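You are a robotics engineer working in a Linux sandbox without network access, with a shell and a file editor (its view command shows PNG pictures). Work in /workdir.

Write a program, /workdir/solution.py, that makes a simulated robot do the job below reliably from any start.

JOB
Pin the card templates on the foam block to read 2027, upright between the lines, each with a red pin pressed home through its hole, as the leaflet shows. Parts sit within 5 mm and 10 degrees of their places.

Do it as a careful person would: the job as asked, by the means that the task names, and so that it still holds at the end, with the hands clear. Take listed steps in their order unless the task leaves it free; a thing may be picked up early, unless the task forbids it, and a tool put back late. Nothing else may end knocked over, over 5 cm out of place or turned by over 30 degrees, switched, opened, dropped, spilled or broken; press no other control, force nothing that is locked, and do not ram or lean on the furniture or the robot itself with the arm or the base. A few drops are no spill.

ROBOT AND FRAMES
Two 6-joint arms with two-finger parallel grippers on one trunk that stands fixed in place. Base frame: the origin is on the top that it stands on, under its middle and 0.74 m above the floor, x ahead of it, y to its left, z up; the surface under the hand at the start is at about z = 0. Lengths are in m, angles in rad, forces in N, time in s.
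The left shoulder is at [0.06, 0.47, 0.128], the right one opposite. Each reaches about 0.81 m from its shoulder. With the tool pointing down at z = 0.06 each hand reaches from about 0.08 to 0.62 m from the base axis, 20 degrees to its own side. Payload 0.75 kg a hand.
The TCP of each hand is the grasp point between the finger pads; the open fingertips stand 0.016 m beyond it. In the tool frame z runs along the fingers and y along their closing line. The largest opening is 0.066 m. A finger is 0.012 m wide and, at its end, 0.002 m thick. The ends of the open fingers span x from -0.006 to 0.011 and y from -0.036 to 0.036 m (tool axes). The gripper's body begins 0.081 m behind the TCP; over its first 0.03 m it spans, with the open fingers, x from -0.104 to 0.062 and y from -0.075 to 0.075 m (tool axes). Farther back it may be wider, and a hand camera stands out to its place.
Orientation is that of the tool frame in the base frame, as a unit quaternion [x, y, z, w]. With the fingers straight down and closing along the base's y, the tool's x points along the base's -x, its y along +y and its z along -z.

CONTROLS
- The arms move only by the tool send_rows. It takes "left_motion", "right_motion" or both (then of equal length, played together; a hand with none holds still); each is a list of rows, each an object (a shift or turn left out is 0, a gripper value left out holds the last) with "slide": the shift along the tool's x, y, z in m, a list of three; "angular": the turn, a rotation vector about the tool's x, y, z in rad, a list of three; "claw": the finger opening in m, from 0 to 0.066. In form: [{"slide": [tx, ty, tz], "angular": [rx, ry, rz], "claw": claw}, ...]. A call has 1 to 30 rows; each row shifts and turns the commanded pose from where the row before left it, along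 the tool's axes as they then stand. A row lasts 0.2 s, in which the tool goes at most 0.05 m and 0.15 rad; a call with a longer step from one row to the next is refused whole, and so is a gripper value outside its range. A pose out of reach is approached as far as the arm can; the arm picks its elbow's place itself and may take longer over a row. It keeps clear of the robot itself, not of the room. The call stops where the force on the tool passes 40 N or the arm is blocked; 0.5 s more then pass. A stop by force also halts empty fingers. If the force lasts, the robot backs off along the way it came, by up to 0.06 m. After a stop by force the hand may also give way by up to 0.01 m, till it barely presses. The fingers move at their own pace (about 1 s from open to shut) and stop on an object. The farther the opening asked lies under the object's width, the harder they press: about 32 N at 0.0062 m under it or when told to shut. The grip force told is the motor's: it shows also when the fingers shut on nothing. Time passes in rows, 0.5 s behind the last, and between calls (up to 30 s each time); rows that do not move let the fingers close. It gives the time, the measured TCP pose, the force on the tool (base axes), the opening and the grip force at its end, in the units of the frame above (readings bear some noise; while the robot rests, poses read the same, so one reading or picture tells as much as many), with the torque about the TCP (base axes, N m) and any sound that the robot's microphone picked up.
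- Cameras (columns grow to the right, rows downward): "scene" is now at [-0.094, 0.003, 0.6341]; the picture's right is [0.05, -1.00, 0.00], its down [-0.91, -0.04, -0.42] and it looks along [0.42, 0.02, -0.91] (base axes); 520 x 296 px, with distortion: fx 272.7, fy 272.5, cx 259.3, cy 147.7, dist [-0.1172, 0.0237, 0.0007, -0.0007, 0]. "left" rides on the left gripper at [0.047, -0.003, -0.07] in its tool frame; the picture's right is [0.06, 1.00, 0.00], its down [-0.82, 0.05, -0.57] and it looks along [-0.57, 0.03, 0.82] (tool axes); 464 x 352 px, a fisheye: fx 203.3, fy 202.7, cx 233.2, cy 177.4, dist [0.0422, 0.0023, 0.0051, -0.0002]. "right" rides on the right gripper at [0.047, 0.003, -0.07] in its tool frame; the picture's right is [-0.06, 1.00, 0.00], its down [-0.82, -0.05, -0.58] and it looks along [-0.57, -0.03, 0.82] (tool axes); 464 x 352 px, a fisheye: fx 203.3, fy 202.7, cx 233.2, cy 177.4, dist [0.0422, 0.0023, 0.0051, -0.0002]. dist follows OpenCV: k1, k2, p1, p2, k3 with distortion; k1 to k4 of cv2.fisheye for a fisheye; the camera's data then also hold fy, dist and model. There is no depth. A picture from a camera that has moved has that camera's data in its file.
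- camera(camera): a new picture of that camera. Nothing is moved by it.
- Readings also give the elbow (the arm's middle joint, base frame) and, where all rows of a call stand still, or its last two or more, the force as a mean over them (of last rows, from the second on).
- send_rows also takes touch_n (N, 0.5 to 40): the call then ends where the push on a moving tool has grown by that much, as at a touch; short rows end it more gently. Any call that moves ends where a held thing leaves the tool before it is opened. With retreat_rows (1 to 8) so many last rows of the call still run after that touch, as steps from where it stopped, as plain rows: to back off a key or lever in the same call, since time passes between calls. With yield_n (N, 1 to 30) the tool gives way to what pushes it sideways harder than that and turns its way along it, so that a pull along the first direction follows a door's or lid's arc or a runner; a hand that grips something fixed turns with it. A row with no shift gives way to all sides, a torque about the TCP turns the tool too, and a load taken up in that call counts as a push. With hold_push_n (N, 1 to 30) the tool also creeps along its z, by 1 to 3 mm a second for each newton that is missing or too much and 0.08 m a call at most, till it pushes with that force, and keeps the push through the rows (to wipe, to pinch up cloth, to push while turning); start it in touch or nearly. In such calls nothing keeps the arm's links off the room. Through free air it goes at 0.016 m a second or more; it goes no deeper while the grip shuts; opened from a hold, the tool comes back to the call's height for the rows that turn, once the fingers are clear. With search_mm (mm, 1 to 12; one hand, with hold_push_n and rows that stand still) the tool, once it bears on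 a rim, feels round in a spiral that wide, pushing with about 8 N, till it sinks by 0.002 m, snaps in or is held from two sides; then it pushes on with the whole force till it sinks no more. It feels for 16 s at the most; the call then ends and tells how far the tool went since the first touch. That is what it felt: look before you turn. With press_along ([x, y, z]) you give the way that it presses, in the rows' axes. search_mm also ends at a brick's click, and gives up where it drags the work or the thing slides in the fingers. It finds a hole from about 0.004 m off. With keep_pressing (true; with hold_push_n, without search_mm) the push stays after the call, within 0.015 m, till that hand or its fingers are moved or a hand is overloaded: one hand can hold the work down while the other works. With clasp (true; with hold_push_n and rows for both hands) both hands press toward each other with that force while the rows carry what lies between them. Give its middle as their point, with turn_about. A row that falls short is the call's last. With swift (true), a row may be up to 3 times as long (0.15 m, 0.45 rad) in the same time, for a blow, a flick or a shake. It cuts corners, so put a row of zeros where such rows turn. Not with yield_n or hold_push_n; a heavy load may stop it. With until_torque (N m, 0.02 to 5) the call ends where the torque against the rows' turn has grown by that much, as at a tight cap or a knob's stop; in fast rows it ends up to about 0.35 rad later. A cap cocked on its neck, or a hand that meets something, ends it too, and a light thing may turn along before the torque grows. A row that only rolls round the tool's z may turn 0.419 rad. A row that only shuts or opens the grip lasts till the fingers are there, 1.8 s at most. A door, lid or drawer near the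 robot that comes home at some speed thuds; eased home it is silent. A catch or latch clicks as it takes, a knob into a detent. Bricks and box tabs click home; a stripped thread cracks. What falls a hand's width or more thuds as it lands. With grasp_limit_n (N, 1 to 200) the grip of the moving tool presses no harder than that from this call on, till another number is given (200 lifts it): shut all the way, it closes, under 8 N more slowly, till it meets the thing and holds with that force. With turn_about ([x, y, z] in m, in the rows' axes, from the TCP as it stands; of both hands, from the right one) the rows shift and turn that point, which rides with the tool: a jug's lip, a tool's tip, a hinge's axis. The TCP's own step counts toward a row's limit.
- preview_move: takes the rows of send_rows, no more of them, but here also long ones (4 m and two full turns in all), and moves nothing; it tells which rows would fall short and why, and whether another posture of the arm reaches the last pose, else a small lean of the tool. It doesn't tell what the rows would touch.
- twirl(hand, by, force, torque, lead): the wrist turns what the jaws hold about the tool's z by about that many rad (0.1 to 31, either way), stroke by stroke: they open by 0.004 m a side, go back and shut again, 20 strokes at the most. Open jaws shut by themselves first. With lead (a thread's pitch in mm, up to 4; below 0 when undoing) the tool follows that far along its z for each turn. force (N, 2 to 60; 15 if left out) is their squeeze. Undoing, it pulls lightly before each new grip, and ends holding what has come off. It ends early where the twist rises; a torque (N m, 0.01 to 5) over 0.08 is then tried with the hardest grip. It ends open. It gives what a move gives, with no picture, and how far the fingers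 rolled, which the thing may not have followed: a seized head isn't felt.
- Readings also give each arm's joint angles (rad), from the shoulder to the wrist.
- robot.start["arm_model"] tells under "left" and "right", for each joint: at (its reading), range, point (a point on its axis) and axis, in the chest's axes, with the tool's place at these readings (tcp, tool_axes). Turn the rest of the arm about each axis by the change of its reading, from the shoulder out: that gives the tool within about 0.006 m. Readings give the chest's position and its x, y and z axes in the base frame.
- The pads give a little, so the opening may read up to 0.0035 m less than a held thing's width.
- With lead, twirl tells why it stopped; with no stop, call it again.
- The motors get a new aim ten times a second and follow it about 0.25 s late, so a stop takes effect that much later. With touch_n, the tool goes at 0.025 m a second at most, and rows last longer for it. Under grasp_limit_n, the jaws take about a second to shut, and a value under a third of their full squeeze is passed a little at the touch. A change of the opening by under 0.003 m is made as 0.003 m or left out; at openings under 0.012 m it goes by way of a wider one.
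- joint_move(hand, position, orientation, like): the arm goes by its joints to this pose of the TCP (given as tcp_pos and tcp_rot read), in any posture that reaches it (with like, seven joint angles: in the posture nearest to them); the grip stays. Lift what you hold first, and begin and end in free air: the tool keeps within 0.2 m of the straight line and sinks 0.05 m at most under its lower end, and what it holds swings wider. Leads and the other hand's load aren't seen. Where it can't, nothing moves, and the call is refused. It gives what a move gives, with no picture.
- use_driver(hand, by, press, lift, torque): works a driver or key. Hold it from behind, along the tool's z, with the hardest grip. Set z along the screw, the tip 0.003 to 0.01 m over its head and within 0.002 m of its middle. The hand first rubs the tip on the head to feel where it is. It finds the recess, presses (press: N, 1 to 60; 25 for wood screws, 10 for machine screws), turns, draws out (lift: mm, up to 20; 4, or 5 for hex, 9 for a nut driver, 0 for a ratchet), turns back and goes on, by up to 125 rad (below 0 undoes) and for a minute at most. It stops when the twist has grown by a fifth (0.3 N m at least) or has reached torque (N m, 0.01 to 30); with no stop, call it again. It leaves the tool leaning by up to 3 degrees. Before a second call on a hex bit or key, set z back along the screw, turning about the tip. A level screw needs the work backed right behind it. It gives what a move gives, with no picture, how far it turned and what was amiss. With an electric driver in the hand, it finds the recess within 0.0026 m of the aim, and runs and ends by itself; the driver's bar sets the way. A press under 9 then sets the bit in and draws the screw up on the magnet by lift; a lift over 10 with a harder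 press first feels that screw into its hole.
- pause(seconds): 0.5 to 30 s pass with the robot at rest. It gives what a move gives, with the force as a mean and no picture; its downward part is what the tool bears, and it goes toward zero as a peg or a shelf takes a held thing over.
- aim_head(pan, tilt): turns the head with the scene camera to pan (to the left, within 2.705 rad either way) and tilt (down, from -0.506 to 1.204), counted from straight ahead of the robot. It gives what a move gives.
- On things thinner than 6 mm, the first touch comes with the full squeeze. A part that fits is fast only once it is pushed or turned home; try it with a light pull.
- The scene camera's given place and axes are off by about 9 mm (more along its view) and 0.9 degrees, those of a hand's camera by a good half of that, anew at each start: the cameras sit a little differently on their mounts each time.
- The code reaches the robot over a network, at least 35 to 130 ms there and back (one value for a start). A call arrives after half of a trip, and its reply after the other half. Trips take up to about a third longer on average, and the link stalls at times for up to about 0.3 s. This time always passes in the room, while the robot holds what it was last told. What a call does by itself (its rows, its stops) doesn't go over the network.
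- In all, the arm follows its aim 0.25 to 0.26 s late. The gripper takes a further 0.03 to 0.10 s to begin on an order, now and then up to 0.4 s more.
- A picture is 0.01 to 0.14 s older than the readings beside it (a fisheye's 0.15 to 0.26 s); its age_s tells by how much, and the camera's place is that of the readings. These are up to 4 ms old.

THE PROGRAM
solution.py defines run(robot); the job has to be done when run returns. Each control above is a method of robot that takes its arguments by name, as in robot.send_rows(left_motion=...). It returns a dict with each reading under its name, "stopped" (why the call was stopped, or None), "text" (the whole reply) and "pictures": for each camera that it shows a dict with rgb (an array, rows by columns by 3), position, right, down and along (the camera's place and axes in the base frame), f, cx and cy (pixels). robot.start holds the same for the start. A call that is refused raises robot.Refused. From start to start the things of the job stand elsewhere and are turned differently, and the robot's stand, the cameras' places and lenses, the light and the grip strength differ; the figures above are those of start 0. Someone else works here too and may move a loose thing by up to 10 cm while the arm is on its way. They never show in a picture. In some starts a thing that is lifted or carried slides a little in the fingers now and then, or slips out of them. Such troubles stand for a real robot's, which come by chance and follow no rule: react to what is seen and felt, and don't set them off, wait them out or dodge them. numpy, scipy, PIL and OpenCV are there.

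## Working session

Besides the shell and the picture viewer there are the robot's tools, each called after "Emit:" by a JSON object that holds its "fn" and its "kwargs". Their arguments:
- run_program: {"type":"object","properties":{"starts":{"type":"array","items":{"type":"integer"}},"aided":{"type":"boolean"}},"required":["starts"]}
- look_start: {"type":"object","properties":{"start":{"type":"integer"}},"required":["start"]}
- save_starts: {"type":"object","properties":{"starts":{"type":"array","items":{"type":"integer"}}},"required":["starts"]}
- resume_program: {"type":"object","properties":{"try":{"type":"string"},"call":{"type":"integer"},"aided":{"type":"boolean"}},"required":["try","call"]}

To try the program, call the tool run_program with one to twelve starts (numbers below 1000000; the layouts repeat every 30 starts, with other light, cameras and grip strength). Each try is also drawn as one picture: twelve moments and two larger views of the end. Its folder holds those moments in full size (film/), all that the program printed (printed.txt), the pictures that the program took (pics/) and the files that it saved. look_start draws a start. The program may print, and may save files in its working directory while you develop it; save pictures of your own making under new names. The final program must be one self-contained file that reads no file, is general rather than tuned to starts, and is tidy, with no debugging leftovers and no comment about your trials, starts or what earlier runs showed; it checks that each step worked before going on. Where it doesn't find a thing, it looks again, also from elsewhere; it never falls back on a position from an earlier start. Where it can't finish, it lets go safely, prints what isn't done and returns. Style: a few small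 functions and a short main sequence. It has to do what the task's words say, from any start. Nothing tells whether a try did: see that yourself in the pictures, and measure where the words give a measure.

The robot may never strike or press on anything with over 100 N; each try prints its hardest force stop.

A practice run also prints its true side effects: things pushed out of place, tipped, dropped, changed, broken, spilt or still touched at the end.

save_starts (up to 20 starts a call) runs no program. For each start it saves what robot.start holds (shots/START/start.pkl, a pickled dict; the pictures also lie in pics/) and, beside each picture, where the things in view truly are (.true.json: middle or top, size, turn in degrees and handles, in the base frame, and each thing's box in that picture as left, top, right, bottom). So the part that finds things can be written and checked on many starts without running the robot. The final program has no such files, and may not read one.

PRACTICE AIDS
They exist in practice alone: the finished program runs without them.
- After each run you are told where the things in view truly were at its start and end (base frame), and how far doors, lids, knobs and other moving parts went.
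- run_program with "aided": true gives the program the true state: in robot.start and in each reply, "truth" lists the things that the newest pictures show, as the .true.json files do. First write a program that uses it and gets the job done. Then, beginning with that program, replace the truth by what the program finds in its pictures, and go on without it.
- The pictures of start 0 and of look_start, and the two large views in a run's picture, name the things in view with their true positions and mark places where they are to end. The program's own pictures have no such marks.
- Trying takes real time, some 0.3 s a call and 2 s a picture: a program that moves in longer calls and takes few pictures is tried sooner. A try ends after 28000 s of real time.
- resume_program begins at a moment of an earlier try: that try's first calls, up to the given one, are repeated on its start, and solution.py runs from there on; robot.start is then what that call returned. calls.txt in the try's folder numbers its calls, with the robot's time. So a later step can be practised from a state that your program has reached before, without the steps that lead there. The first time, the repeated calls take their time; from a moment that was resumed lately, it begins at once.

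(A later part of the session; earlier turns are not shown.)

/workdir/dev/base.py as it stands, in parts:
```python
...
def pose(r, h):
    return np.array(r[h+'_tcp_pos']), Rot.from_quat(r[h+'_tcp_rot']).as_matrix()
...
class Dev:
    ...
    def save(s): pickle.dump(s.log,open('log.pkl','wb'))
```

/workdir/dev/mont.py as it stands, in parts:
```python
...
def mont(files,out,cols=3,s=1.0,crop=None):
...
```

View /workdir/v/a.png

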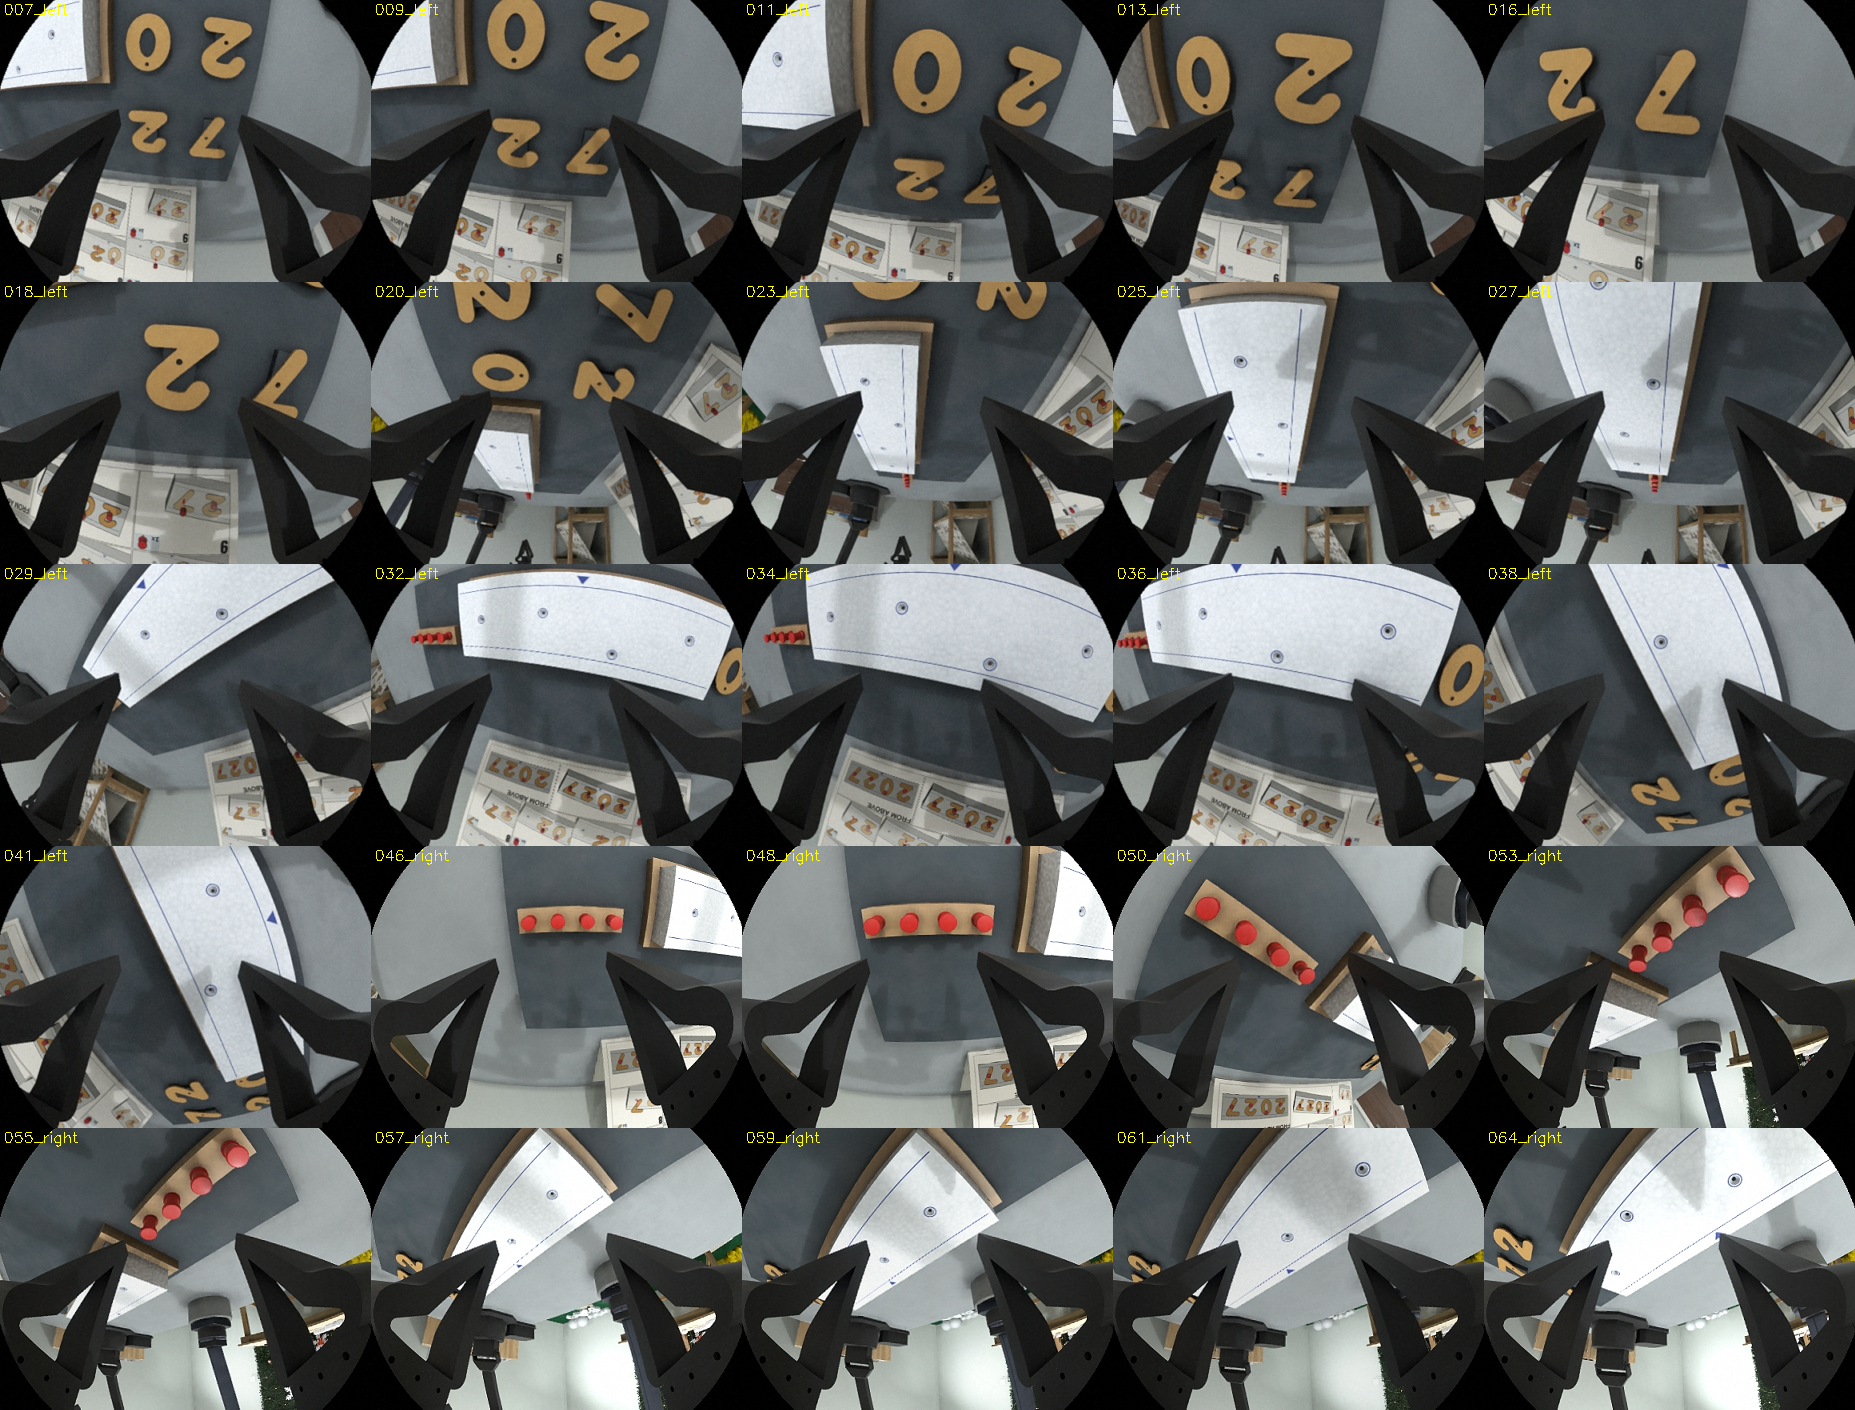

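```bash
cd /workdir; cat > dev/kin.py <<'EOF'
import numpy as np
from scipy.spatial.transform import Rotation as Rot
J6=[0,1,3,4,5,6]
class Kin:
    def __init__(s,start,h):
        m=start['arm_model'][h]
        s.at=np.array(m['at'])[J6]; s.pt=np.array(m['point'])[J6]+start['chest position']; ax=np.array(m['axis'])[J6]; s.ax=ax/np.linalg.norm(ax,axis=1)[:,None]
        s.p=np.array(m['tcp'])+start['chest position']; s.R=Rot.from_matrix(np.array(m['tool_axes']).T).as_matrix()
    def fk(s,q):
        R=np.eye(3); t=np.zeros(3); A=[];P=[]
        for i in range(6):
            A.append(R@s.ax[i]); P.append(R@s.pt[i]+t)
            Ri=Rot.from_rotvec(s.ax[i]*(q[i]-s.at[i])).as_matrix()
            t=R@(s.pt[i]-Ri@s.pt[i])+t; R=R@Ri
        p=R@s.p+t; A=np.array(A);P=np.array(P)
        return p,R@s.R,np.vstack([np.cross(A,p-P).T,A.T])
    def ik(s,p,R,q):
        q=np.array(q,float)
        for _ in range(20):
            a,B,J=s.fk(q); e=np.r_[p-a,Rot.from_matrix(R@B.T).as_rotvec()]
            q+=np.linalg.solve(J.T@J+1e-8*np.eye(6),J.T@e)
            if np.abs(e).max()<1e-7: break
        return q
EOF
cat > dev/a1.py <<'EOF'
import pickle,sys; sys.path.insert(0,'/workdir/dev')
from kin import *; from base import pose
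np.set_printoptions(precision=1,suppress=True,linewidth=200)
st=pickle.load(open('shots/25/start.pkl','rb')); L=pickle.load(open('runs/008_start25/log.pkl','rb'))
K={h:Kin(st,h) for h in('left','right')}
last=None
for e in L[1:]:
    h=e['cam']; r=e['r']; q=np.array(r[h+'_joint angles'])[J6]; p,R=pose(r,h)
    a,B,J=K[h].fk(q); qm=K[h].ik(p,R,q); qc=K[h].ik(*e['cmd'][h],q)
    print(h[0],'fk',(a-p)*1000,'cmd-meas',(qc-qm)*1000,'dq',(qm-last)*1000 if last is not None else '', 'dqc',(qc-lastc)*1000 if last is not None and e['tag'] else '')
    last=qm; lastc=qc
EOF
python3 dev/a1.py
```

```text
l fk [ 0.1 -0.1  0.3] cmd-meas [ -1.7  16.4 -13.9  -0.   -2.5  -1.7] dq  dqc 
l fk [ 0.2 -0.3  0.1] cmd-meas [-0.8  6.4  8.9 -0.9 -4.1 -0.3] dq [  -0.9   70.9   56.5    1.  -138.7   -1.5] dqc 
l fk [0.1 0.2 0.1] cmd-meas [ 2.3  6.7 10.7  1.1 -6.2  3.7] dq [152.8  54.8  10.   -1.9 -64.8 151.8] dqc 
l fk [-0.  -0.3 -0.1] cmd-meas [-7.8 -5.2  9.2  1.5 -2.4 -8.7] dq [-181.1 -149.8  188.4   -0.6  -28.8 -178.8] dqc 
l fk [0.  0.6 0. ] cmd-meas [ -6.5  10.3 -13.   -4.2   4.7  -4.3] dq [-185.7  234.1 -278.9    5.6   44.6 -188.8] dqc 
l fk [-0.  -0.4  0.1] cmd-meas [ 1.8  9.  -6.7 -5.  -1.4  6.3] dq [ 167.   120.7 -175.     1.    55.3  164.7] dqc 
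l fk [ 0.1 -0.1  0. ] cmd-meas [-2.4 -7.5  6.3 -3.7 -0.3  2.5] dq [  -93.4  -365.5   340.2   267.1   -98.9 -1806.1] dqc 
l fk [ 0.2  0.1 -0.1] cmd-meas [  5.3   6.1 -10.8  -3.9   0.4  13.3] dq [ 264.9  138.  -226.7  -61.8   30.4  305.6] dqc 
l fk [0.5 0.3 0.1] cmd-meas [  4.4  10.5 -12.5   0.8  -4.    9.4] dq [119.3  95.8 -14.1 -19.6 -99.6 113.6] dqc 
l fk [0.2 0.2 0.2] cmd-meas [  6.5   8.7 -13.3  -0.4   0.2  12.7] dq [  70.5  126.1 -171.2  -24.3   31.2   89.4] dqc 
l fk [-0.2  0.2 -0.1] cmd-meas [ 6.6  3.  -4.   1.1 -4.8 11.5] dq [  36.1   40.3 -201.6  -25.9  155.8  855.2] dqc 
l fk [-0.2 -0.4  0.4] cmd-meas [ 3.3  2.1 -1.1  5.9 -3.8  2.7] dq [  3.3   0.6  -2.4  -4.2  -1.5 793.8] dqc 
l fk [-0.4  0.   0.1] cmd-meas [ 3.5 -0.2 13.8 10.8 -7.2 -9.2] dq [  -0.2   45.8   62.     6.3 -115.6   -9.1] dqc 
l fk [-0.3 -0.  -0.8] cmd-meas [ -3.1 -16.1  11.7   8.9  -6.4 -10.2] dq [ -71.6 -137.4  223.8   31.2  -56.2 -101.3] dqc 
l fk [-0.1 -0.1  0.2] cmd-meas [ -2.6 -13.    4.7   3.8  -6.3   9.8] dq [  -0.3   -3.5    7.5    5.2   -1.2 1027.3] dqc 
l fk [ 0.  -0.5  0.3] cmd-meas [ 6.1  5.1 -5.3  1.2 -4.9  9.6] dq [  69.4  135.3 -211.5  -26.7   54.   102.5] dqc 
r fk [-0.  -0.4 -0.4] cmd-meas [  7.6  20.5 -19.2  -3.   -0.8   8.6] dq [ -127.7  -239.9   195.6  -149.    264.9 -1097. ] dqc 
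r fk [ 0.1 -0.2 -0.3] cmd-meas [ 5.9 15.1  5.8 -3.3 -3.2  5.4] dq [   1.7   58.9   50.5    0.4 -126.6    3.1] dqc 
r fk [-0.3  0.2  0.5] cmd-meas [-0.2 11.5  1.  -2.5  0.1  1.7] dq [ -120.7    19.3    67.9   406.7   -55.4 -1122.9] dqc 
r fk [0.2 0.  0.2] cmd-meas [-1.2  9.3 -2.3 -2.5  4.7 -0.4] dq [    1.1     2.      3.5    -0.8    -5.7 -1568.2] dqc 
r fk [-0.2 -0.3  0. ] cmd-meas [ -1.1 -10.7  -8.7  -6.    3.1  13.8] dq [ -0.1 -29.1 -42.  -16.6  91.5  28.6] dqc 
r fk [-0.2  0.  -0.3] cmd-meas [  4.7   9.2 -12.5   2.    2.5   9.4] dq [ 225.3  221.9 -413.3  -35.6   85.1  291.4] dqc 
r fk [-0.2 -0.1 -0.3] cmd-meas [ 5.2 13.3  3.   5.9 -2.6 -0.6] dq [ -0.6  34.8  47.8  11.9 -90.2 -30. ] dqc 
r fk [-0.5  0.4  0.5] cmd-meas [ 4.4 10.1 -8.6  3.  -4.   6.9] dq [  61.5  175.2 -272.4  -18.2   85.5   94.6] dqc 
r fk [-0.3 -0.1 -0.1] cmd-meas [  2.    8.2 -10.1   4.7  -2.6   8.1] dq [  51.1  221.5 -388.4  -24.   142.9  105.8] dqc 
r fk [0.1 0.3 0.7] cmd-meas [ -0.3   8.9 -10.8   4.9  -1.4   3.3] dq [-0.1  2.2 -4.7 -0.1  1.9  3.3] dqc [-2.5  3.  -5.4  0.1  3.2 -1.6]
r fk [-0.3 -0.   0.2] cmd-meas [-2.6  7.8 -7.7  5.5 -4.9  2.8] dq [-0.3  4.2 -8.5 -0.5  6.7 -1. ] dqc [-2.5  3.  -5.5  0.1  3.2 -1.6]
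r fk [-0.   0.4  0.4] cmd-meas [-5.3  8.2 -9.3  5.7 -3.   0.5] dq [ 0.2  2.6 -4.  -0.1  1.3  0.7] dqc [-2.5  3.  -5.6  0.1  3.2 -1.6]
r fk [-0.5 -0.1  0.4] cmd-meas [-4.2  7.6 -8.1  5.5 -5.6  0.3] dq [-3.5  3.7 -6.9  0.3  5.9 -1.3] dqc [-2.5  3.1 -5.7  0.1  3.3 -1.5]
r fk [0.4 0.  0.1] cmd-meas [-6.   8.8 -9.8  5.7 -2.3 -2.8] dq [-0.6  1.9 -4.  -0.1 -0.   1.6] dqc [-2.5  3.1 -5.7  0.1  3.3 -1.5]
r fk [0.3 0.2 0.2] cmd-meas [-3.4  4.4 -1.6  5.7 -6.7 -1.4] dq [-0.2  1.3 -2.4 -0.1  1.1  0.2] dqc [ 2.5 -3.1  5.7 -0.1 -3.3  1.5]
r fk [ 0.1 -0.2  0.2] cmd-meas [-0.7  2.3  1.9  5.2 -5.   1.3] dq [-0.1 -1.   2.1  0.4 -5.  -1.2] dqc [ 2.5 -3.1  5.7 -0.1 -3.3  1.5]
r fk [ 0.1 -0.2  0.3] cmd-meas [ 1.8 -0.8  7.2  5.1 -7.9  3. ] dq [-0.   0.   0.2  0.  -0.3 -0.1] dqc [ 2.5 -3.   5.6 -0.1 -3.2  1.6]
r fk [0.6 0.2 0.8] cmd-meas [ 3.2 -3.4 10.7  6.7 -5.2  4.5] dq [ 1.  -0.4  2.  -1.7 -5.9  0.1] dqc [ 2.5 -3.   5.5 -0.1 -3.2  1.6]
r fk [-0.2 -0.   0.5] cmd-meas [ 4.8 -8.3 11.9  7.  -7.8  4.3] dq [ 0.9  2.   4.2 -0.4 -0.5  1.8] dqc [ 2.5 -3.   5.4 -0.1 -3.2  1.6]
r fk [-0.1  0.   0.6] cmd-meas [  4.3 -11.4   3.3   6.7  -2.4   6.5] dq [ 3.1  0.1 14.   0.2 -8.5 -0.6] dqc [ 2.5 -2.9  5.4 -0.1 -3.1  1.6]
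r fk [ 0.5 -0.2  0.2] cmd-meas [  5.7 -15.4   6.9   6.8  -6.5   7.3] dq [ 1.   1.1  1.7 -0.2  1.   0.8] dqc [ 2.5 -2.9  5.3 -0.1 -3.1  1.6]
r fk [-0.3  0.1  0.6] cmd-meas [  4.5 -17.6   9.8   7.1  -6.4   4.1] dq [ 3.8 -0.6  2.4 -0.4 -3.2  4.9] dqc [ 2.5 -2.9  5.2 -0.1 -3.1  1.6]
r fk [ 0.8 -0.3 -0.2] cmd-meas [  5.1 -17.1   2.3   6.7  -1.9   6.6] dq [ 1.9 -3.3 12.7  0.4 -7.5 -0.9] dqc [ 2.5 -2.8  5.2 -0.1 -3.   1.7]
r fk [ 0.1 -0.1 -0.3] cmd-meas [  4.9 -21.3   8.3   6.7  -5.9   7.3] dq [ 2.7  1.3 -0.9 -0.2  1.   1. ] dqc [ 2.5 -2.8  5.1 -0.1 -3.   1.7]
r fk [ 0.2 -0.1 -0.4] cmd-meas [  2.2 -18.2   3.    6.9  -3.    5.4] dq [ 0.2 -0.3  0.1 -0.   0.1  0.2] dqc [-2.5  2.8 -5.1  0.1  3.  -1.7]
r fk [ 0.1 -0.1 -0.1] cmd-meas [ -0.3 -13.8  -4.5   6.9   0.7   4. ] dq [-0.  -1.6  2.3  0.1 -0.7 -0.3] dqc [-2.5  2.8 -5.2  0.1  3.  -1.7]
r fk [ 0.1  0.2 -0.1] cmd-meas [ -2.  -11.7  -8.3   5.2  -1.1   2.6] dq [-0.8  0.8 -1.4  1.8  4.9 -0.2] dqc [-2.5  2.9 -5.2  0.1  3.1 -1.6]
r fk [-0.2 -0.2 -0.3] cmd-meas [ -4.4  -8.9 -12.8   5.4   1.3   0.9] dq [-0.2  0.1 -0.8 -0.   0.7  0.1] dqc [-2.5  2.9 -5.3  0.1  3.1 -1.6]
r fk [ 0.3 -0.2 -1.1] cmd-meas [ -4.5  -4.3 -18.    7.8   2.6  -3. ] dq [-2.4 -1.6 -0.2 -2.4  1.8  2.3] dqc [-2.5  2.9 -5.4  0.1  3.1 -1.6]
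r fk [ 0.2 -0.1 -0.7] cmd-meas [ -2.4   1.2 -12.    5.   -0.1   2.9] dq [ -1.    1.2 -18.5   2.2   7.8  -3. ] dqc [  1.1   6.8 -12.5  -0.5   5.    3. ]
r fk [ 0.  -0.5 -0.6] cmd-meas [ -2.1   8.2 -10.    7.1  -1.2   3.9] dq [  0.8  -0.1 -14.7  -2.6   6.2   2. ] dqc [  1.1   6.9 -12.7  -0.5   5.1   3. ]
r fk [0.3 0.1 0.3] cmd-meas [-0.8  3.  -3.8  7.  -4.9  6.4] dq [ -0.2  12.2 -19.2  -0.4   8.9   0.6] dqc [  1.1   7.  -12.9  -0.5   5.2   3. ]
r fk [ 0.1  0.  -0.4] cmd-meas [ 0.3  4.3 -6.6  6.8 -1.6  6.5] dq [ -0.1   5.8 -10.3  -0.4   2.    2.9] dqc [  1.1   7.1 -13.2  -0.5   5.4   3. ]
r fk [ 0.1 -0.1 -0.6] cmd-meas [ 1.3  2.7 -3.5  6.8 -3.2  7. ] dq [  0.2   8.9 -16.5  -0.5   7.1   2.6] dqc [  1.1   7.2 -13.4  -0.5   5.5   3.1]
r fk [0.3 0.2 0. ] cmd-meas [ 0.9 -3.2  6.8  4.6 -3.4  5.4] dq [-0.7 -1.4  3.   2.7 -5.4 -1.5] dqc [-1.1 -7.2 13.4  0.5 -5.5 -3.1]
r fk [0.3 0.2 0.4] cmd-meas [ -0.2 -10.5  12.1   5.2  -6.7   2. ] dq [ 0.   0.2  7.9 -0.1 -2.   0.3] dqc [-1.1 -7.1 13.2  0.5 -5.4 -3. ]
r fk [0.2 0.1 0.4] cmd-meas [ -1.2 -18.6  13.    5.6  -7.2   0.1] dq [-0.1  1.1 12.1  0.1 -4.8 -1.1] dqc [-1.1 -7.  12.9  0.5 -5.2 -3. ]
r fk [ 0.  -0.1 -0.5] cmd-meas [ -2.9 -25.1  16.3   8.6 -10.8  -5.9] dq [ 0.6 -0.4  9.3 -2.4 -1.5  3.1] dqc [-1.1 -6.9 12.7  0.5 -5.1 -3. ]
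r fk [-0.   0.2  0.5] cmd-meas [ -3.5 -22.3  10.1   8.5  -7.3  -5.4] dq [-0.5 -9.5 18.7  0.7 -8.5 -3.5] dqc [-1.1 -6.8 12.5  0.5 -5.  -3. ]
r fk [-0.1  0.2  0.5] cmd-meas [ -4.4 -24.5  14.6   8.6  -7.2  -6.7] dq [-0.2 -4.5  7.7  0.4 -5.  -1.6] dqc [-1.1 -6.7 12.3  0.5 -4.9 -2.9]
r fk [ 0.   0.3 -0.1] cmd-meas [ -5.3 -23.4  13.1   8.5  -6.8  -5.7] dq [-0.2 -7.7 13.6  0.7 -5.3 -4. ] dqc [-1.1 -6.6 12.1  0.5 -4.8 -2.9]
r fk [-0.4  0.  -0.1] cmd-meas [ -5.5 -21.1  10.4  10.8  -8.6  -3.9] dq [-0.9 -8.8 14.6 -1.7 -2.9 -4.6] dqc [-1.1 -6.5 11.9  0.5 -4.7 -2.9]
r fk [ 0.2  0.  -0.3] cmd-meas [ -5.4 -21.1  10.9  10.9  -9.1  -4. ] dq [-1.3 -6.4 11.1  0.5 -4.1 -2.8] dqc [-1.1 -6.4 11.7  0.5 -4.6 -2.9]
r fk [-0.5  0.3 -0.4] cmd-meas [ -5.1 -21.9   9.7  10.7  -7.2  -3.1] dq [-1.4 -5.5 12.8  0.7 -6.4 -3.8] dqc [-1.1 -6.3 11.5  0.6 -4.5 -2.8]
r fk [-0.6  0.2 -0.5] cmd-meas [ -3.2 -14.2  -4.4   8.   -1.9   1.2] dq [-0.7 -1.4  2.6  2.2 -0.7 -1.5] dqc [  1.1   6.3 -11.5  -0.6   4.5   2.8]
r fk [0.5 0.  0.1] cmd-meas [ -2.7  -7.2 -15.    9.8  -0.6   2.2] dq [ 0.6 -0.6 -1.2 -2.4  3.3  1.8] dqc [  1.1   6.4 -11.7  -0.5   4.6   2.9]
r fk [ 0.5 -0.3  0.2] cmd-meas [ -1.8  -3.2 -19.5   9.5   1.5   3.7] dq [ 0.2  2.4 -7.3 -0.2  2.6  1.5] dqc [  1.1   6.5 -11.9  -0.5   4.7   2.9]
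r fk [ 0.3 -0.3  0. ] cmd-meas [ -0.3   4.4 -19.    8.7   2.7   8. ] dq [ -0.4  -0.9 -12.6   0.3   3.6  -1.4] dqc [  1.1   6.6 -12.1  -0.5   4.8   2.9]
r fk [0.6 0.1 0.4] cmd-meas [  0.4  12.6 -24.1   8.3   5.4   8.8] dq [ 0.4 -1.5 -7.1 -0.2  2.2  2.1] dqc [  1.1   6.7 -12.3  -0.5   4.9   2.9]
r fk [ 0.3 -0.  -0.4] cmd-meas [  0.6   7.7 -10.6   8.8  -0.8   6.5] dq [ -0.1   4.1 -17.   -0.8  10.4   3.7] dqc [ 0.  -0.8 -3.6 -0.3  4.1  1.5]
r fk [ 0.5 -0.1 -0.1] cmd-meas [ 0.1  6.2 -9.1  9.  -2.7  5.7] dq [ 0.5  0.7 -5.2 -0.5  6.   2.3] dqc [ 0.  -0.8 -3.6 -0.3  4.2  1.5]
r fk [ 0.4 -0.4 -0.4] cmd-meas [  1.3   5.5 -11.4   4.5   1.4   8.9] dq [-1.2  0.  -1.4  4.2  0.1 -1.7] dqc [ 0.  -0.7 -3.7 -0.3  4.2  1.5]
r fk [-0.7 -0.1 -0.7] cmd-meas [  0.5   5.2 -14.4   6.6   1.1   8.2] dq [ 0.8 -0.4 -0.7 -2.5  4.5  2.2] dqc [ 0.  -0.7 -3.7 -0.3  4.2  1.5]
r fk [-0.4  0.2 -0.1] cmd-meas [  0.2   4.5 -13.2   6.7   0.7   7.7] dq [ 0.3 -0.  -5.  -0.4  4.7  1.9] dqc [ 0.  -0.7 -3.8 -0.3  4.2  1.5]
r fk [-0.5  0.1 -0.3] cmd-meas [ 0.3  4.6 -7.7  7.1 -4.7  6. ] dq [-0.1  0.6 -1.7 -0.1  1.1  0.3] dqc [-0.   0.7  3.8  0.3 -4.2 -1.5]
r fk [-0.3  0.3  0.4] cmd-meas [ 0.   6.6 -6.4  7.4 -5.5  3.1] dq [ 0.2 -1.2  2.4 -0.  -3.4  1.4] dqc [-0.   0.7  3.7  0.3 -4.2 -1.5]
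r fk [-0.6  0.3  0.5] cmd-meas [ 0.6  5.9 -0.5  7.2 -6.4  2. ] dq [-0.6  1.4 -2.2  0.6 -3.2 -0.3] dqc [-0.   0.7  3.7  0.3 -4.2 -1.5]
r fk [-0.6  0.1 -0.2] cmd-meas [  0.6   3.8   7.    7.5 -11.5   0.1] dq [ 0.   2.9 -3.9 -0.1  1.   0.4] dqc [-0.   0.8  3.6  0.3 -4.2 -1.5]
r fk [-0.7  0.3 -0. ] cmd-meas [ 1.   6.2  6.8  7.1 -5.9  1.2] dq [-0.4 -1.7  3.8  0.8 -9.7 -2.5] dqc [-0.   0.8  3.6  0.3 -4.1 -1.5]
r fk [-0.6  0.4  0.3] cmd-meas [  1.    5.4  12.4   7.5 -10.4  -0.5] dq [ 0.1  1.7 -2.1 -0.   0.4  0.2] dqc [-0.   0.8  3.5  0.3 -4.1 -1.5]
r fk [-0.5  0.3  0.6] cmd-meas [ 0.9  6.  12.1  7.3 -8.2 -2.9] dq [ 0.1  0.2  3.9  0.5 -6.3  1. ] dqc [-0.   0.8  3.5  0.3 -4.1 -1.5]
r fk [-0.4  0.4  0.5] cmd-meas [ 0.3  7.1  7.   9.6 -6.3 -2.2] dq [ 0.6 -0.3  8.5 -1.9 -6.  -2.2] dqc [-0.   0.9  3.4  0.3 -4.1 -1.4]
r fk [-0.5  0.3 -0.1] cmd-meas [ 1.1  7.5  9.   7.2 -6.7 -2.3] dq [-0.8  0.5  1.4  2.7 -3.6 -1.4] dqc [-0.   0.9  3.4  0.3 -4.1 -1.4]
r fk [-0.6  0.  -0.4] cmd-meas [ 0.5  8.6  4.2  9.5 -5.1 -1.7] dq [ 0.6 -0.2  8.1 -1.9 -5.6 -2. ] dqc [-0.   0.9  3.3  0.3 -4.  -1.4]
r fk [-0.6  0.  -0.1] cmd-meas [ 0.5  7.5  0.2  9.1 -0.3  0. ] dq [-0.   0.2  0.7  0.1 -0.8 -0.3] dqc [ 0.  -0.9 -3.3 -0.3  4.   1.4]
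r fk [-0.6  0.1  0. ] cmd-meas [ 0.5  5.  -0.5  9.1 -1.2  0.4] dq [ 0.   1.7 -2.7 -0.4  4.9  1.1] dqc [ 0.  -0.9 -3.4 -0.3  4.1  1.4]
r fk [-0.8 -0.   0.2] cmd-meas [ 0.5  2.5 -1.4  9.3 -3.8  0.6] dq [-0.1  1.6 -2.5 -0.5  6.7  1.2] dqc [ 0.  -0.9 -3.4 -0.3  4.1  1.4]
r fk [-0.8 -0.2  0.2] cmd-meas [ 1.   2.8 -7.4  6.8  1.2  3.3] dq [-0.5 -1.1  2.5  2.2 -1.  -1.3] dqc [ 0.  -0.8 -3.5 -0.3  4.1  1.5]
r fk [-0.3  0.2  0.5] cmd-meas [ -0.2   3.5 -10.3   8.9  -0.3   3.8] dq [ 1.2 -1.5 -0.6 -2.4  5.7  1. ] dqc [ 0.  -0.8 -3.5 -0.3  4.1  1.5]
```

```bash
cd /workdir; cat > dev/vis0.py <<'EOF'
import numpy as np, cv2, pickle
from scipy.spatial.transform import Rotation as Rot
from scipy.optimize import least_squares
from scipy.ndimage import map_coordinates
np.set_printoptions(precision=2,suppress=True,linewidth=200)
def campose(p):
    R=np.array([p['right'],p['down'],p['along']],float).T
    return Rot.from_matrix(R).as_matrix(),np.array(p['position'],float)
def projc(p,X):
    d=p['dist']
    if p['model']=='fisheye':
        r=np.hypot(X[...,0],X[...,1])+1e-12; th=np.arctan2(r,X[...,2]); t2=th*th
        s=th*(1+t2*(d[0]+t2*(d[1]+t2*(d[2]+t2*d[3]))))/r
        x,y=X[...,0]*s,X[...,1]*s
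    else:
        a,b=X[...,0]/X[...,2],X[...,1]/X[...,2]; r2=a*a+b*b; k=1+r2*(d[0]+r2*(d[1]+r2*d[4]))
        x=a*k+2*d[2]*a*b+d[3]*(r2+2*a*a); y=b*k+d[2]*(r2+2*b*b)+2*d[3]*a*b
    return np.stack([p['f']*x+p['cx'],p['fy']*y+p['cy']],-1)
def proj(p,R,t,P): return projc(p,(P-t)@R)
def rect(p,R,t,c,hx,hy,z,res=0.00025):
    xs=np.arange(hx,-hx,-res); ys=np.arange(hy,-hy,-res)
    P=np.stack(np.broadcast_arrays(c[0]+xs[:,None],c[1]+ys[None,:],z),-1)
    uv=proj(p,R,t,P).astype('f4')
    return cv2.remap(p['rgb'][...,::-1].copy(),uv[...,0],uv[...,1],cv2.INTER_CUBIC)
EOF
cat > dev/a2.py <<'EOF'
import sys; sys.path.insert(0,'/workdir/dev')
from vis0 import *; from mont import mont
L=pickle.load(open('runs/008_start25/log.pkl','rb'))
ims=[]
for i in (0,12,13,14):
    p=L[i]['pic']; R,t=campose(p)
    ims.append(rect(p,R,t,(0.231,0.05),0.06,0.16,0.053))
mont(ims,'v/a.png',1,1.0)
EOF
python3 dev/a2.py
```

```text
(no output)
```

View /workdir/v/a.png

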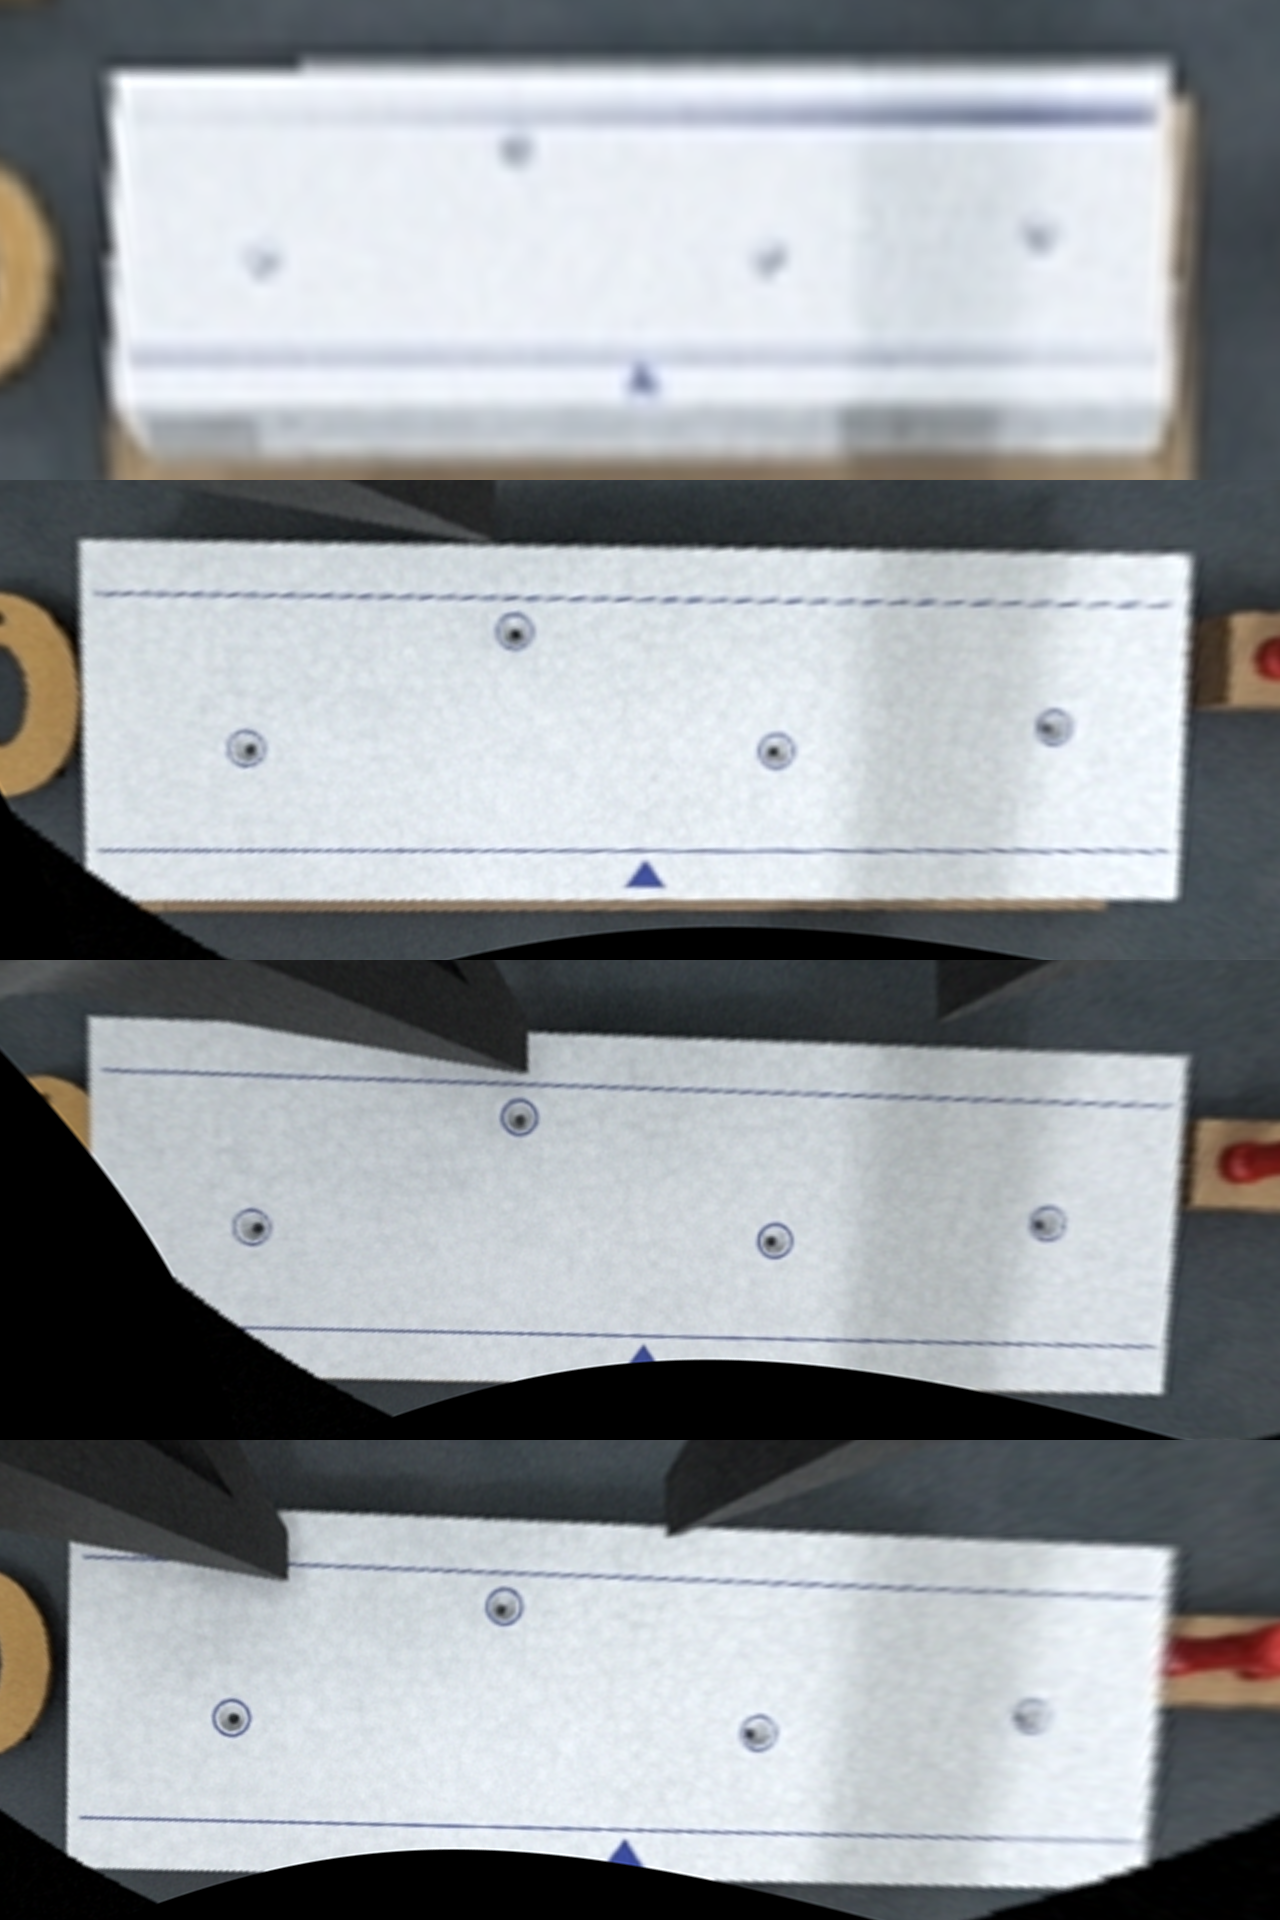

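```bash
cd /workdir; cat >> dev/vis0.py <<'EOF'
def search(img,uv,nrm,reach,kind):
    s=np.arange(-reach-2,reach+2.01,0.5)
    q=uv[:,None]+s[None,:,None]*nrm[:,None]
    v=map_coordinates(img,[q[...,1],q[...,0]],order=1,mode='nearest')
    if kind=='edge': g=(v[:,2:-6]-v[:,6:-2])   # bright inside, normal outward
    else: g=(v[:,1:-7]+v[:,7:-1])/2-v[:,4:-4]-np.abs(v[:,1:-7]-v[:,7:-1])/2*0.5
    s=s[4:-4]; k=np.clip(g.argmax(1),1,len(s)-2); i=np.arange(len(k))
    a,b,c=g[i,k-1],g[i,k],g[i,k+1]
    off=s[k]+0.5*np.clip((a-c)/(2*(a-2*b+c)-1e-9),-1,1)
    H,W=img.shape
    ok=(uv[:,0]>4)&(uv[:,0]<W-5)&(uv[:,1]>4)&(uv[:,1]<H-5)&(b>=a)&(b>=c)
    return off,b*ok,v
def normals(p,R,t,P,N):
    uv=proj(p,R,t,P); T=np.cross([0,0,1.],N)
    a=proj(p,R,t,P+T*1e-4)-uv; b=proj(p,R,t,P+N*1e-4)-uv
    n=np.stack([a[:,1],-a[:,0]],1); n/=np.linalg.norm(n,axis=1)[:,None]; n*=np.sign((n*b).sum(1))[:,None]
    return uv,n,np.abs((n*b).sum(1))*10
def foam_model(g):
    P=[];N=[];K=[]
    ys=np.linspace(-0.125,0.125,84); xs=np.linspace(-0.038,0.038,26)
    for s in(1,-1):
        P+=[(s*g[0],y,0) for y in ys];N+=[(s,0,0)]*len(ys);K+=[0]*len(ys)
        P+=[(x,s*0.132,0) for x in xs];N+=[(0,s,0)]*len(xs);K+=[0]*len(xs)
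    for x in g[1:3]:
        P+=[(x,y,0) for y in ys];N+=[(1,0,0)]*len(ys);K+=[1]*len(ys)
    for h in g[4:12].reshape(4,2):
        for a in np.arange(24)*np.pi/12:
            n=np.array([np.cos(a),np.sin(a),0]);P.append(np.r_[h,0]+g[3]*n);N.append(n);K.append(2)
    return np.array(P,float),np.array(N,float),np.array(K)
def upd(R,t,x,c): 
    D=Rot.from_rotvec(x[:3]).as_matrix(); return D@R,c+D@(t-c)+x[3:6]
def fit_foam(p,R,t,g,reaches=(25,25,16,16,10,6,3,2,2)):
    P,N,K=foam_model(g); im=p['rgb'].astype('f4')
    white=im.min(2); red=im[...,0]
    R0,t0=R,t; x=np.zeros(6); c=np.zeros(3); top=np.percentile(white,97)
    for reach in reaches:
        uv,n,sc=normals(p,R,t,P,N); off=np.zeros(len(P)); w=np.zeros(len(P))
        m=K==0; o,b,v=search(white,uv[m],n[m],reach,'edge'); off[m]=o; w[m]=(b>0.2*top)*(v.min(1)>0.2*top)*(1 if reach>3 else 0.5)
        if reach<=6:
            m=K>0; o,b,v=search(red,uv[m],n[m],reach,'ridge'); off[m]=o; w[m]=(b>8)*(v.min(1)>0.25*top)*(np.minimum(v[:,0],v[:,-1])>0.45*top)
            w[(K==2)&((sc*g[3]<2.5+reach/2))]=0
        w*=(((P-t)@R)[:,2]>0.02)
        tg=uv+off[:,None]*n
        def res(x):
            r=((proj(p,*upd(R0,t0,x,t0+R0[:,2]*0.1),P)-tg)*n).sum(1)*w
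            return np.r_[r,x[:3]/0.05,x[3:]/0.01]
        x=least_squares(res,x,loss='cauchy',f_scale=max(0.4,reach/4),x_scale=[.01]*3+[.001]*3).x
        R,t=upd(R0,t0,x,t0+R0[:,2]*0.1)
    r=res(x)[:-6]; w=w*(np.abs(r)<1)
    return R,t,(tg,n,w,r)
G0=np.array([42,30,-30,4.3,-6,94.5,22,29.5,-6,-32,-1,-100])/1000
EOF
cat > dev/a3.py <<'EOF'
import sys; sys.path.insert(0,'/workdir/dev')
from vis0 import *; from mont import mont
L=pickle.load(open('runs/008_start25/log.pkl','rb'))
B=np.array([0.231,0.05,0.053]); g=G0.copy()
idx=[8,9,10,11,12,13,14,15,16,22,23,24,25]
pos={i:(campose(L[i]['pic'])[0],campose(L[i]['pic'])[1]-B) for i in idx}
for it in range(3):
    obs={}
    for i in idx:
        R,t,obs[i]=fit_foam(L[i]['pic'],*pos[i],g,*([(4,3,2,2)] if it else [])); pos[i]=(R,t)
    def res(x):
        P,N,K=foam_model(x[:12]); out=[]
        for k,i in enumerate(idx):
            tg,n,w,_=obs[i]
            out.append((((proj(L[i]['pic'],*upd(*pos[i],x[13+6*k:19+6*k],np.zeros(3)),P)-tg)*n).sum(1)+x[12]*(K==0))*w)
        return np.concatenate(out+[[(x[1]+x[2])*1e4]])
    x=least_squares(res,np.r_[g,np.zeros(1+6*len(idx))],loss='cauchy',f_scale=0.4,x_scale=1e-3).x; g=x[:12]
    for k,i in enumerate(idx): pos[i]=upd(*pos[i],x[13+6*k:19+6*k],np.zeros(3))
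    print(g*1000,x[12])
ims=[]
for i in idx:
    R0,t0=campose(L[i]['pic']); R,t=pos[i]; tg,n,w,r=obs[i]
    h=L[i]['cam']; tcp=np.array(L[i]['r'][h+'_tcp_pos']); tt=t+B+R@R0.T@(tcp-t0)
    print(i,h,np.degrees(Rot.from_matrix(R@R0.T).as_rotvec()),(t+B-t0)*1000,'tcp',(tt-tcp)*1000,(w>0).sum(),r[w>0].std().round(2))
    im=cv2.resize(L[i]['pic']['rgb'][...,::-1],None,fx=1,fy=1); uv=proj(L[i]['pic'],R,t,foam_model(g)[0])
    for u,k in zip(uv,w):
        if np.abs(u).max()<1000: cv2.circle(im,tuple(int(round(a)) for a in u),0,(0,200,0) if k else (0,0,255),-1)
    ims.append(im)
mont(ims[:12],'v/a.png',4,1.0)
np.save('dev/g.npy',g)
R,t=pos[25]; last=None
for i in range(25,len(L)):
    R0,t0=campose(L[i]['pic']); R,t,o=fit_foam(L[i]['pic'],R,t,g,(10,6,3,2,2))
    h=L[i]['cam']; tcp=np.array(L[i]['r'][h+'_tcp_pos']); tt=t+B+R@R0.T@(tcp-t0)
    if i%2: print(i,np.degrees(Rot.from_matrix(R@R0.T).as_rotvec()),'read',(tcp-B)*1000,'true-read',(tt-tcp)*1000)
EOF
python3 dev/a3.py
```

```text
[   42.03    29.75   -30.2  -1211.26  1289.29  3006.41 -1379.67  -913.41  -678.84   404.82   542.04  3057.71] 0.032153262898094226
[   42.04    29.76   -30.2  -1578.35  4670.54  4315.05   142.43 -6647.49   299.32 -2581.18   763.74  7151.87] 0.04269219556926522
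[    42.03     29.76    -30.2   -8391.44 195306.48 141183.46 -40384.74  27746.67 -98451.71  42644.99  43911.85   -664.29] 0.05121957557843916
8 left [-2.39  1.45  1.85] [ 3.14 -1.74 -8.66] tcp [ 3.87 -3.92 -6.01] 333 0.16
9 left [-1.96  1.62  1.95] [ 4.86 -1.01 -4.16] tcp [ 5.55 -2.78 -2.  ] 345 0.14
10 left [-1.89  1.9   1.92] [ 3.83 -0.62 -7.56] tcp [ 4.19 -2.32 -5.52] 272 0.13
11 left [-1.68  1.37  0.39] [ 6.34  0.59 -8.45] tcp [ 5.26 -0.92 -7.82] 206 0.09
12 left [-1.37  1.54  0.22] [ 5.48  3.9  -6.48] tcp [ 3.7   2.43 -7.35] 299 0.12
13 left [-1.24  1.68  1.47] [ 6.    3.32 -3.22] tcp [ 4.41  3.06 -4.27] 228 0.09
14 left [-1.39  1.45  1.6 ] [ 6.92 -3.62 -6.17] tcp [ 5.63 -3.97 -6.98] 253 0.08
15 left [-1.47  1.85  0.95] [ 1.47  6.24 -6.92] tcp [-1.45  4.53 -8.13] 133 0.06
16 left [-1.42  2.2   1.48] [ 1.64 11.4  -6.07] tcp [-1.95  9.96 -7.36] 163 0.06
22 right [-0.    1.84  2.82] [-0.11 -3.96  1.38] tcp [-4.06 -6.38  2.95] 255 0.11
23 right [-0.07  1.5   2.8 ] [-0.4  -3.9   5.48] tcp [-4.09 -6.31  6.69] 253 0.08
24 right [-26.42  24.05  35.06] [ 31.15 168.91 -31.78] tcp [  0.62 108.07 -13.05] 61 0.44
25 right [-5.08  5.42  4.06] [6.61 9.76 5.38] tcp [-1.31  1.69  6.25] 120 0.37
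25 [-5.02  5.61  4.03] read [ 0.9 27.1 33.1] true-read [-1.3   1.84  5.92]
27 [-5.19  5.42  4.17] read [ 1.5 27.9 33.5] true-read [-0.66  5.37  5.71]
29 [-5.05  5.52  4.32] read [ 3.5 28.  33.3] true-read [-1.78  5.43  5.38]
31 [-5.15  5.61  4.38] read [ 4.4 28.8 33.5] true-read [-0.75  5.81  4.73]
33 [-5.14  5.47  4.38] read [ 4.7 29.3 33.4] true-read [-0.36  6.15  4.77]
35 [-5.08  5.67  4.21] read [ 4.  29.3 30.5] true-read [-0.24  5.6   4.63]
37 [-4.69  5.53  4.03] read [ 1.  28.1 24.9] true-read [-0.45  4.99  5.09]
39 [-4.43  5.41  3.76] read [-2.4 28.  22.5] true-read [-0.7   2.8   5.81]
41 [-5.07  3.15  3.95] read [-4.  28.4 22.1] true-read [-1.65  2.58  7.73]
43 [-5.03  2.94  3.88] read [-4.3 27.5 22.3] true-read [-1.5   2.45  8.22]
45 [-4.83  5.21  3.95] read [-2.6 26.7 23.3] true-read [-2.11  4.07  5.48]
47 [-4.96  5.21  3.78] read [-0.8 30.9 33. ] true-read [-0.64  2.81  5.15]
49 [-5.17  5.41  4.17] read [ 0.7 34.  31.9] true-read [-0.66  4.12  5.58]
51 [-5.21  5.21  4.17] read [ 1.5 36.1 32. ] true-read [-0.65  4.34  5.12]
53 [-4.94  5.2   4.13] read [ 0.4 33.3 25. ] true-read [-0.78  4.95  5.57]
55 [ 0.15 11.55  3.01] read [-0.7 29.7 21.8] true-read [  1.36 -23.4    6.84]
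57 [ 0.17 11.69  2.94] read [-1.4 27.7 22.2] true-read [  1.46 -24.45   8.14]
59 [ 0.16 11.66  3.02] read [-1.4 23.8 22.7] true-read [  1.22 -25.36   7.22]
61 [ 0.21 11.6   2.94] read [-1.3 22.  22. ] true-read [  1.27 -25.83   6.83]
63 [ 0.13 11.73  2.98] read [-1.1 22.6 23.4] true-read [  1.32 -26.21   6.9 ]
65 [-4.9   5.63  3.88] read [ 0.2 25.8 31. ] true-read [-0.51  4.06  4.71]
67 [-5.35  5.43  4.13] read [ 0.6 27.2 35. ] true-read [-0.48  5.37  3.75]
69 [-5.18  5.47  4.09] read [ 0.3 26.9 35.9] true-read [0.22 5.58 5.65]
71 [-5.42  5.44  4.14] read [ 0.3 27.2 37.6] true-read [-0.1   5.41  5.85]
73 [-5.47  5.47  4.2 ] read [ 1.  28.3 37.6] true-read [0.04 5.2  5.56]
75 [-5.49  5.38  4.24] read [ 1.9 29.8 37.2] true-read [-0.44  5.05  5.5 ]
77 [-5.55  5.24  4.24] read [ 2.1 30.5 35.7] true-read [-0.25  5.92  5.44]
79 [-5.27  5.52  4.21] read [ 2.1 30.2 32.6] true-read [-0.34  5.07  5.41]
81 [-4.96  5.59  4.07] read [ 1.9 29.5 29.8] true-read [-0.41  4.8   5.07]
83 [-4.89  5.46  4.04] read [ 1.4 28.3 29.3] true-read [-0.81  5.3   5.03]
85 [-4.92  5.49  4.02] read [ 0.5 27.3 30.1] true-read [-0.55  4.76  5.19]
```

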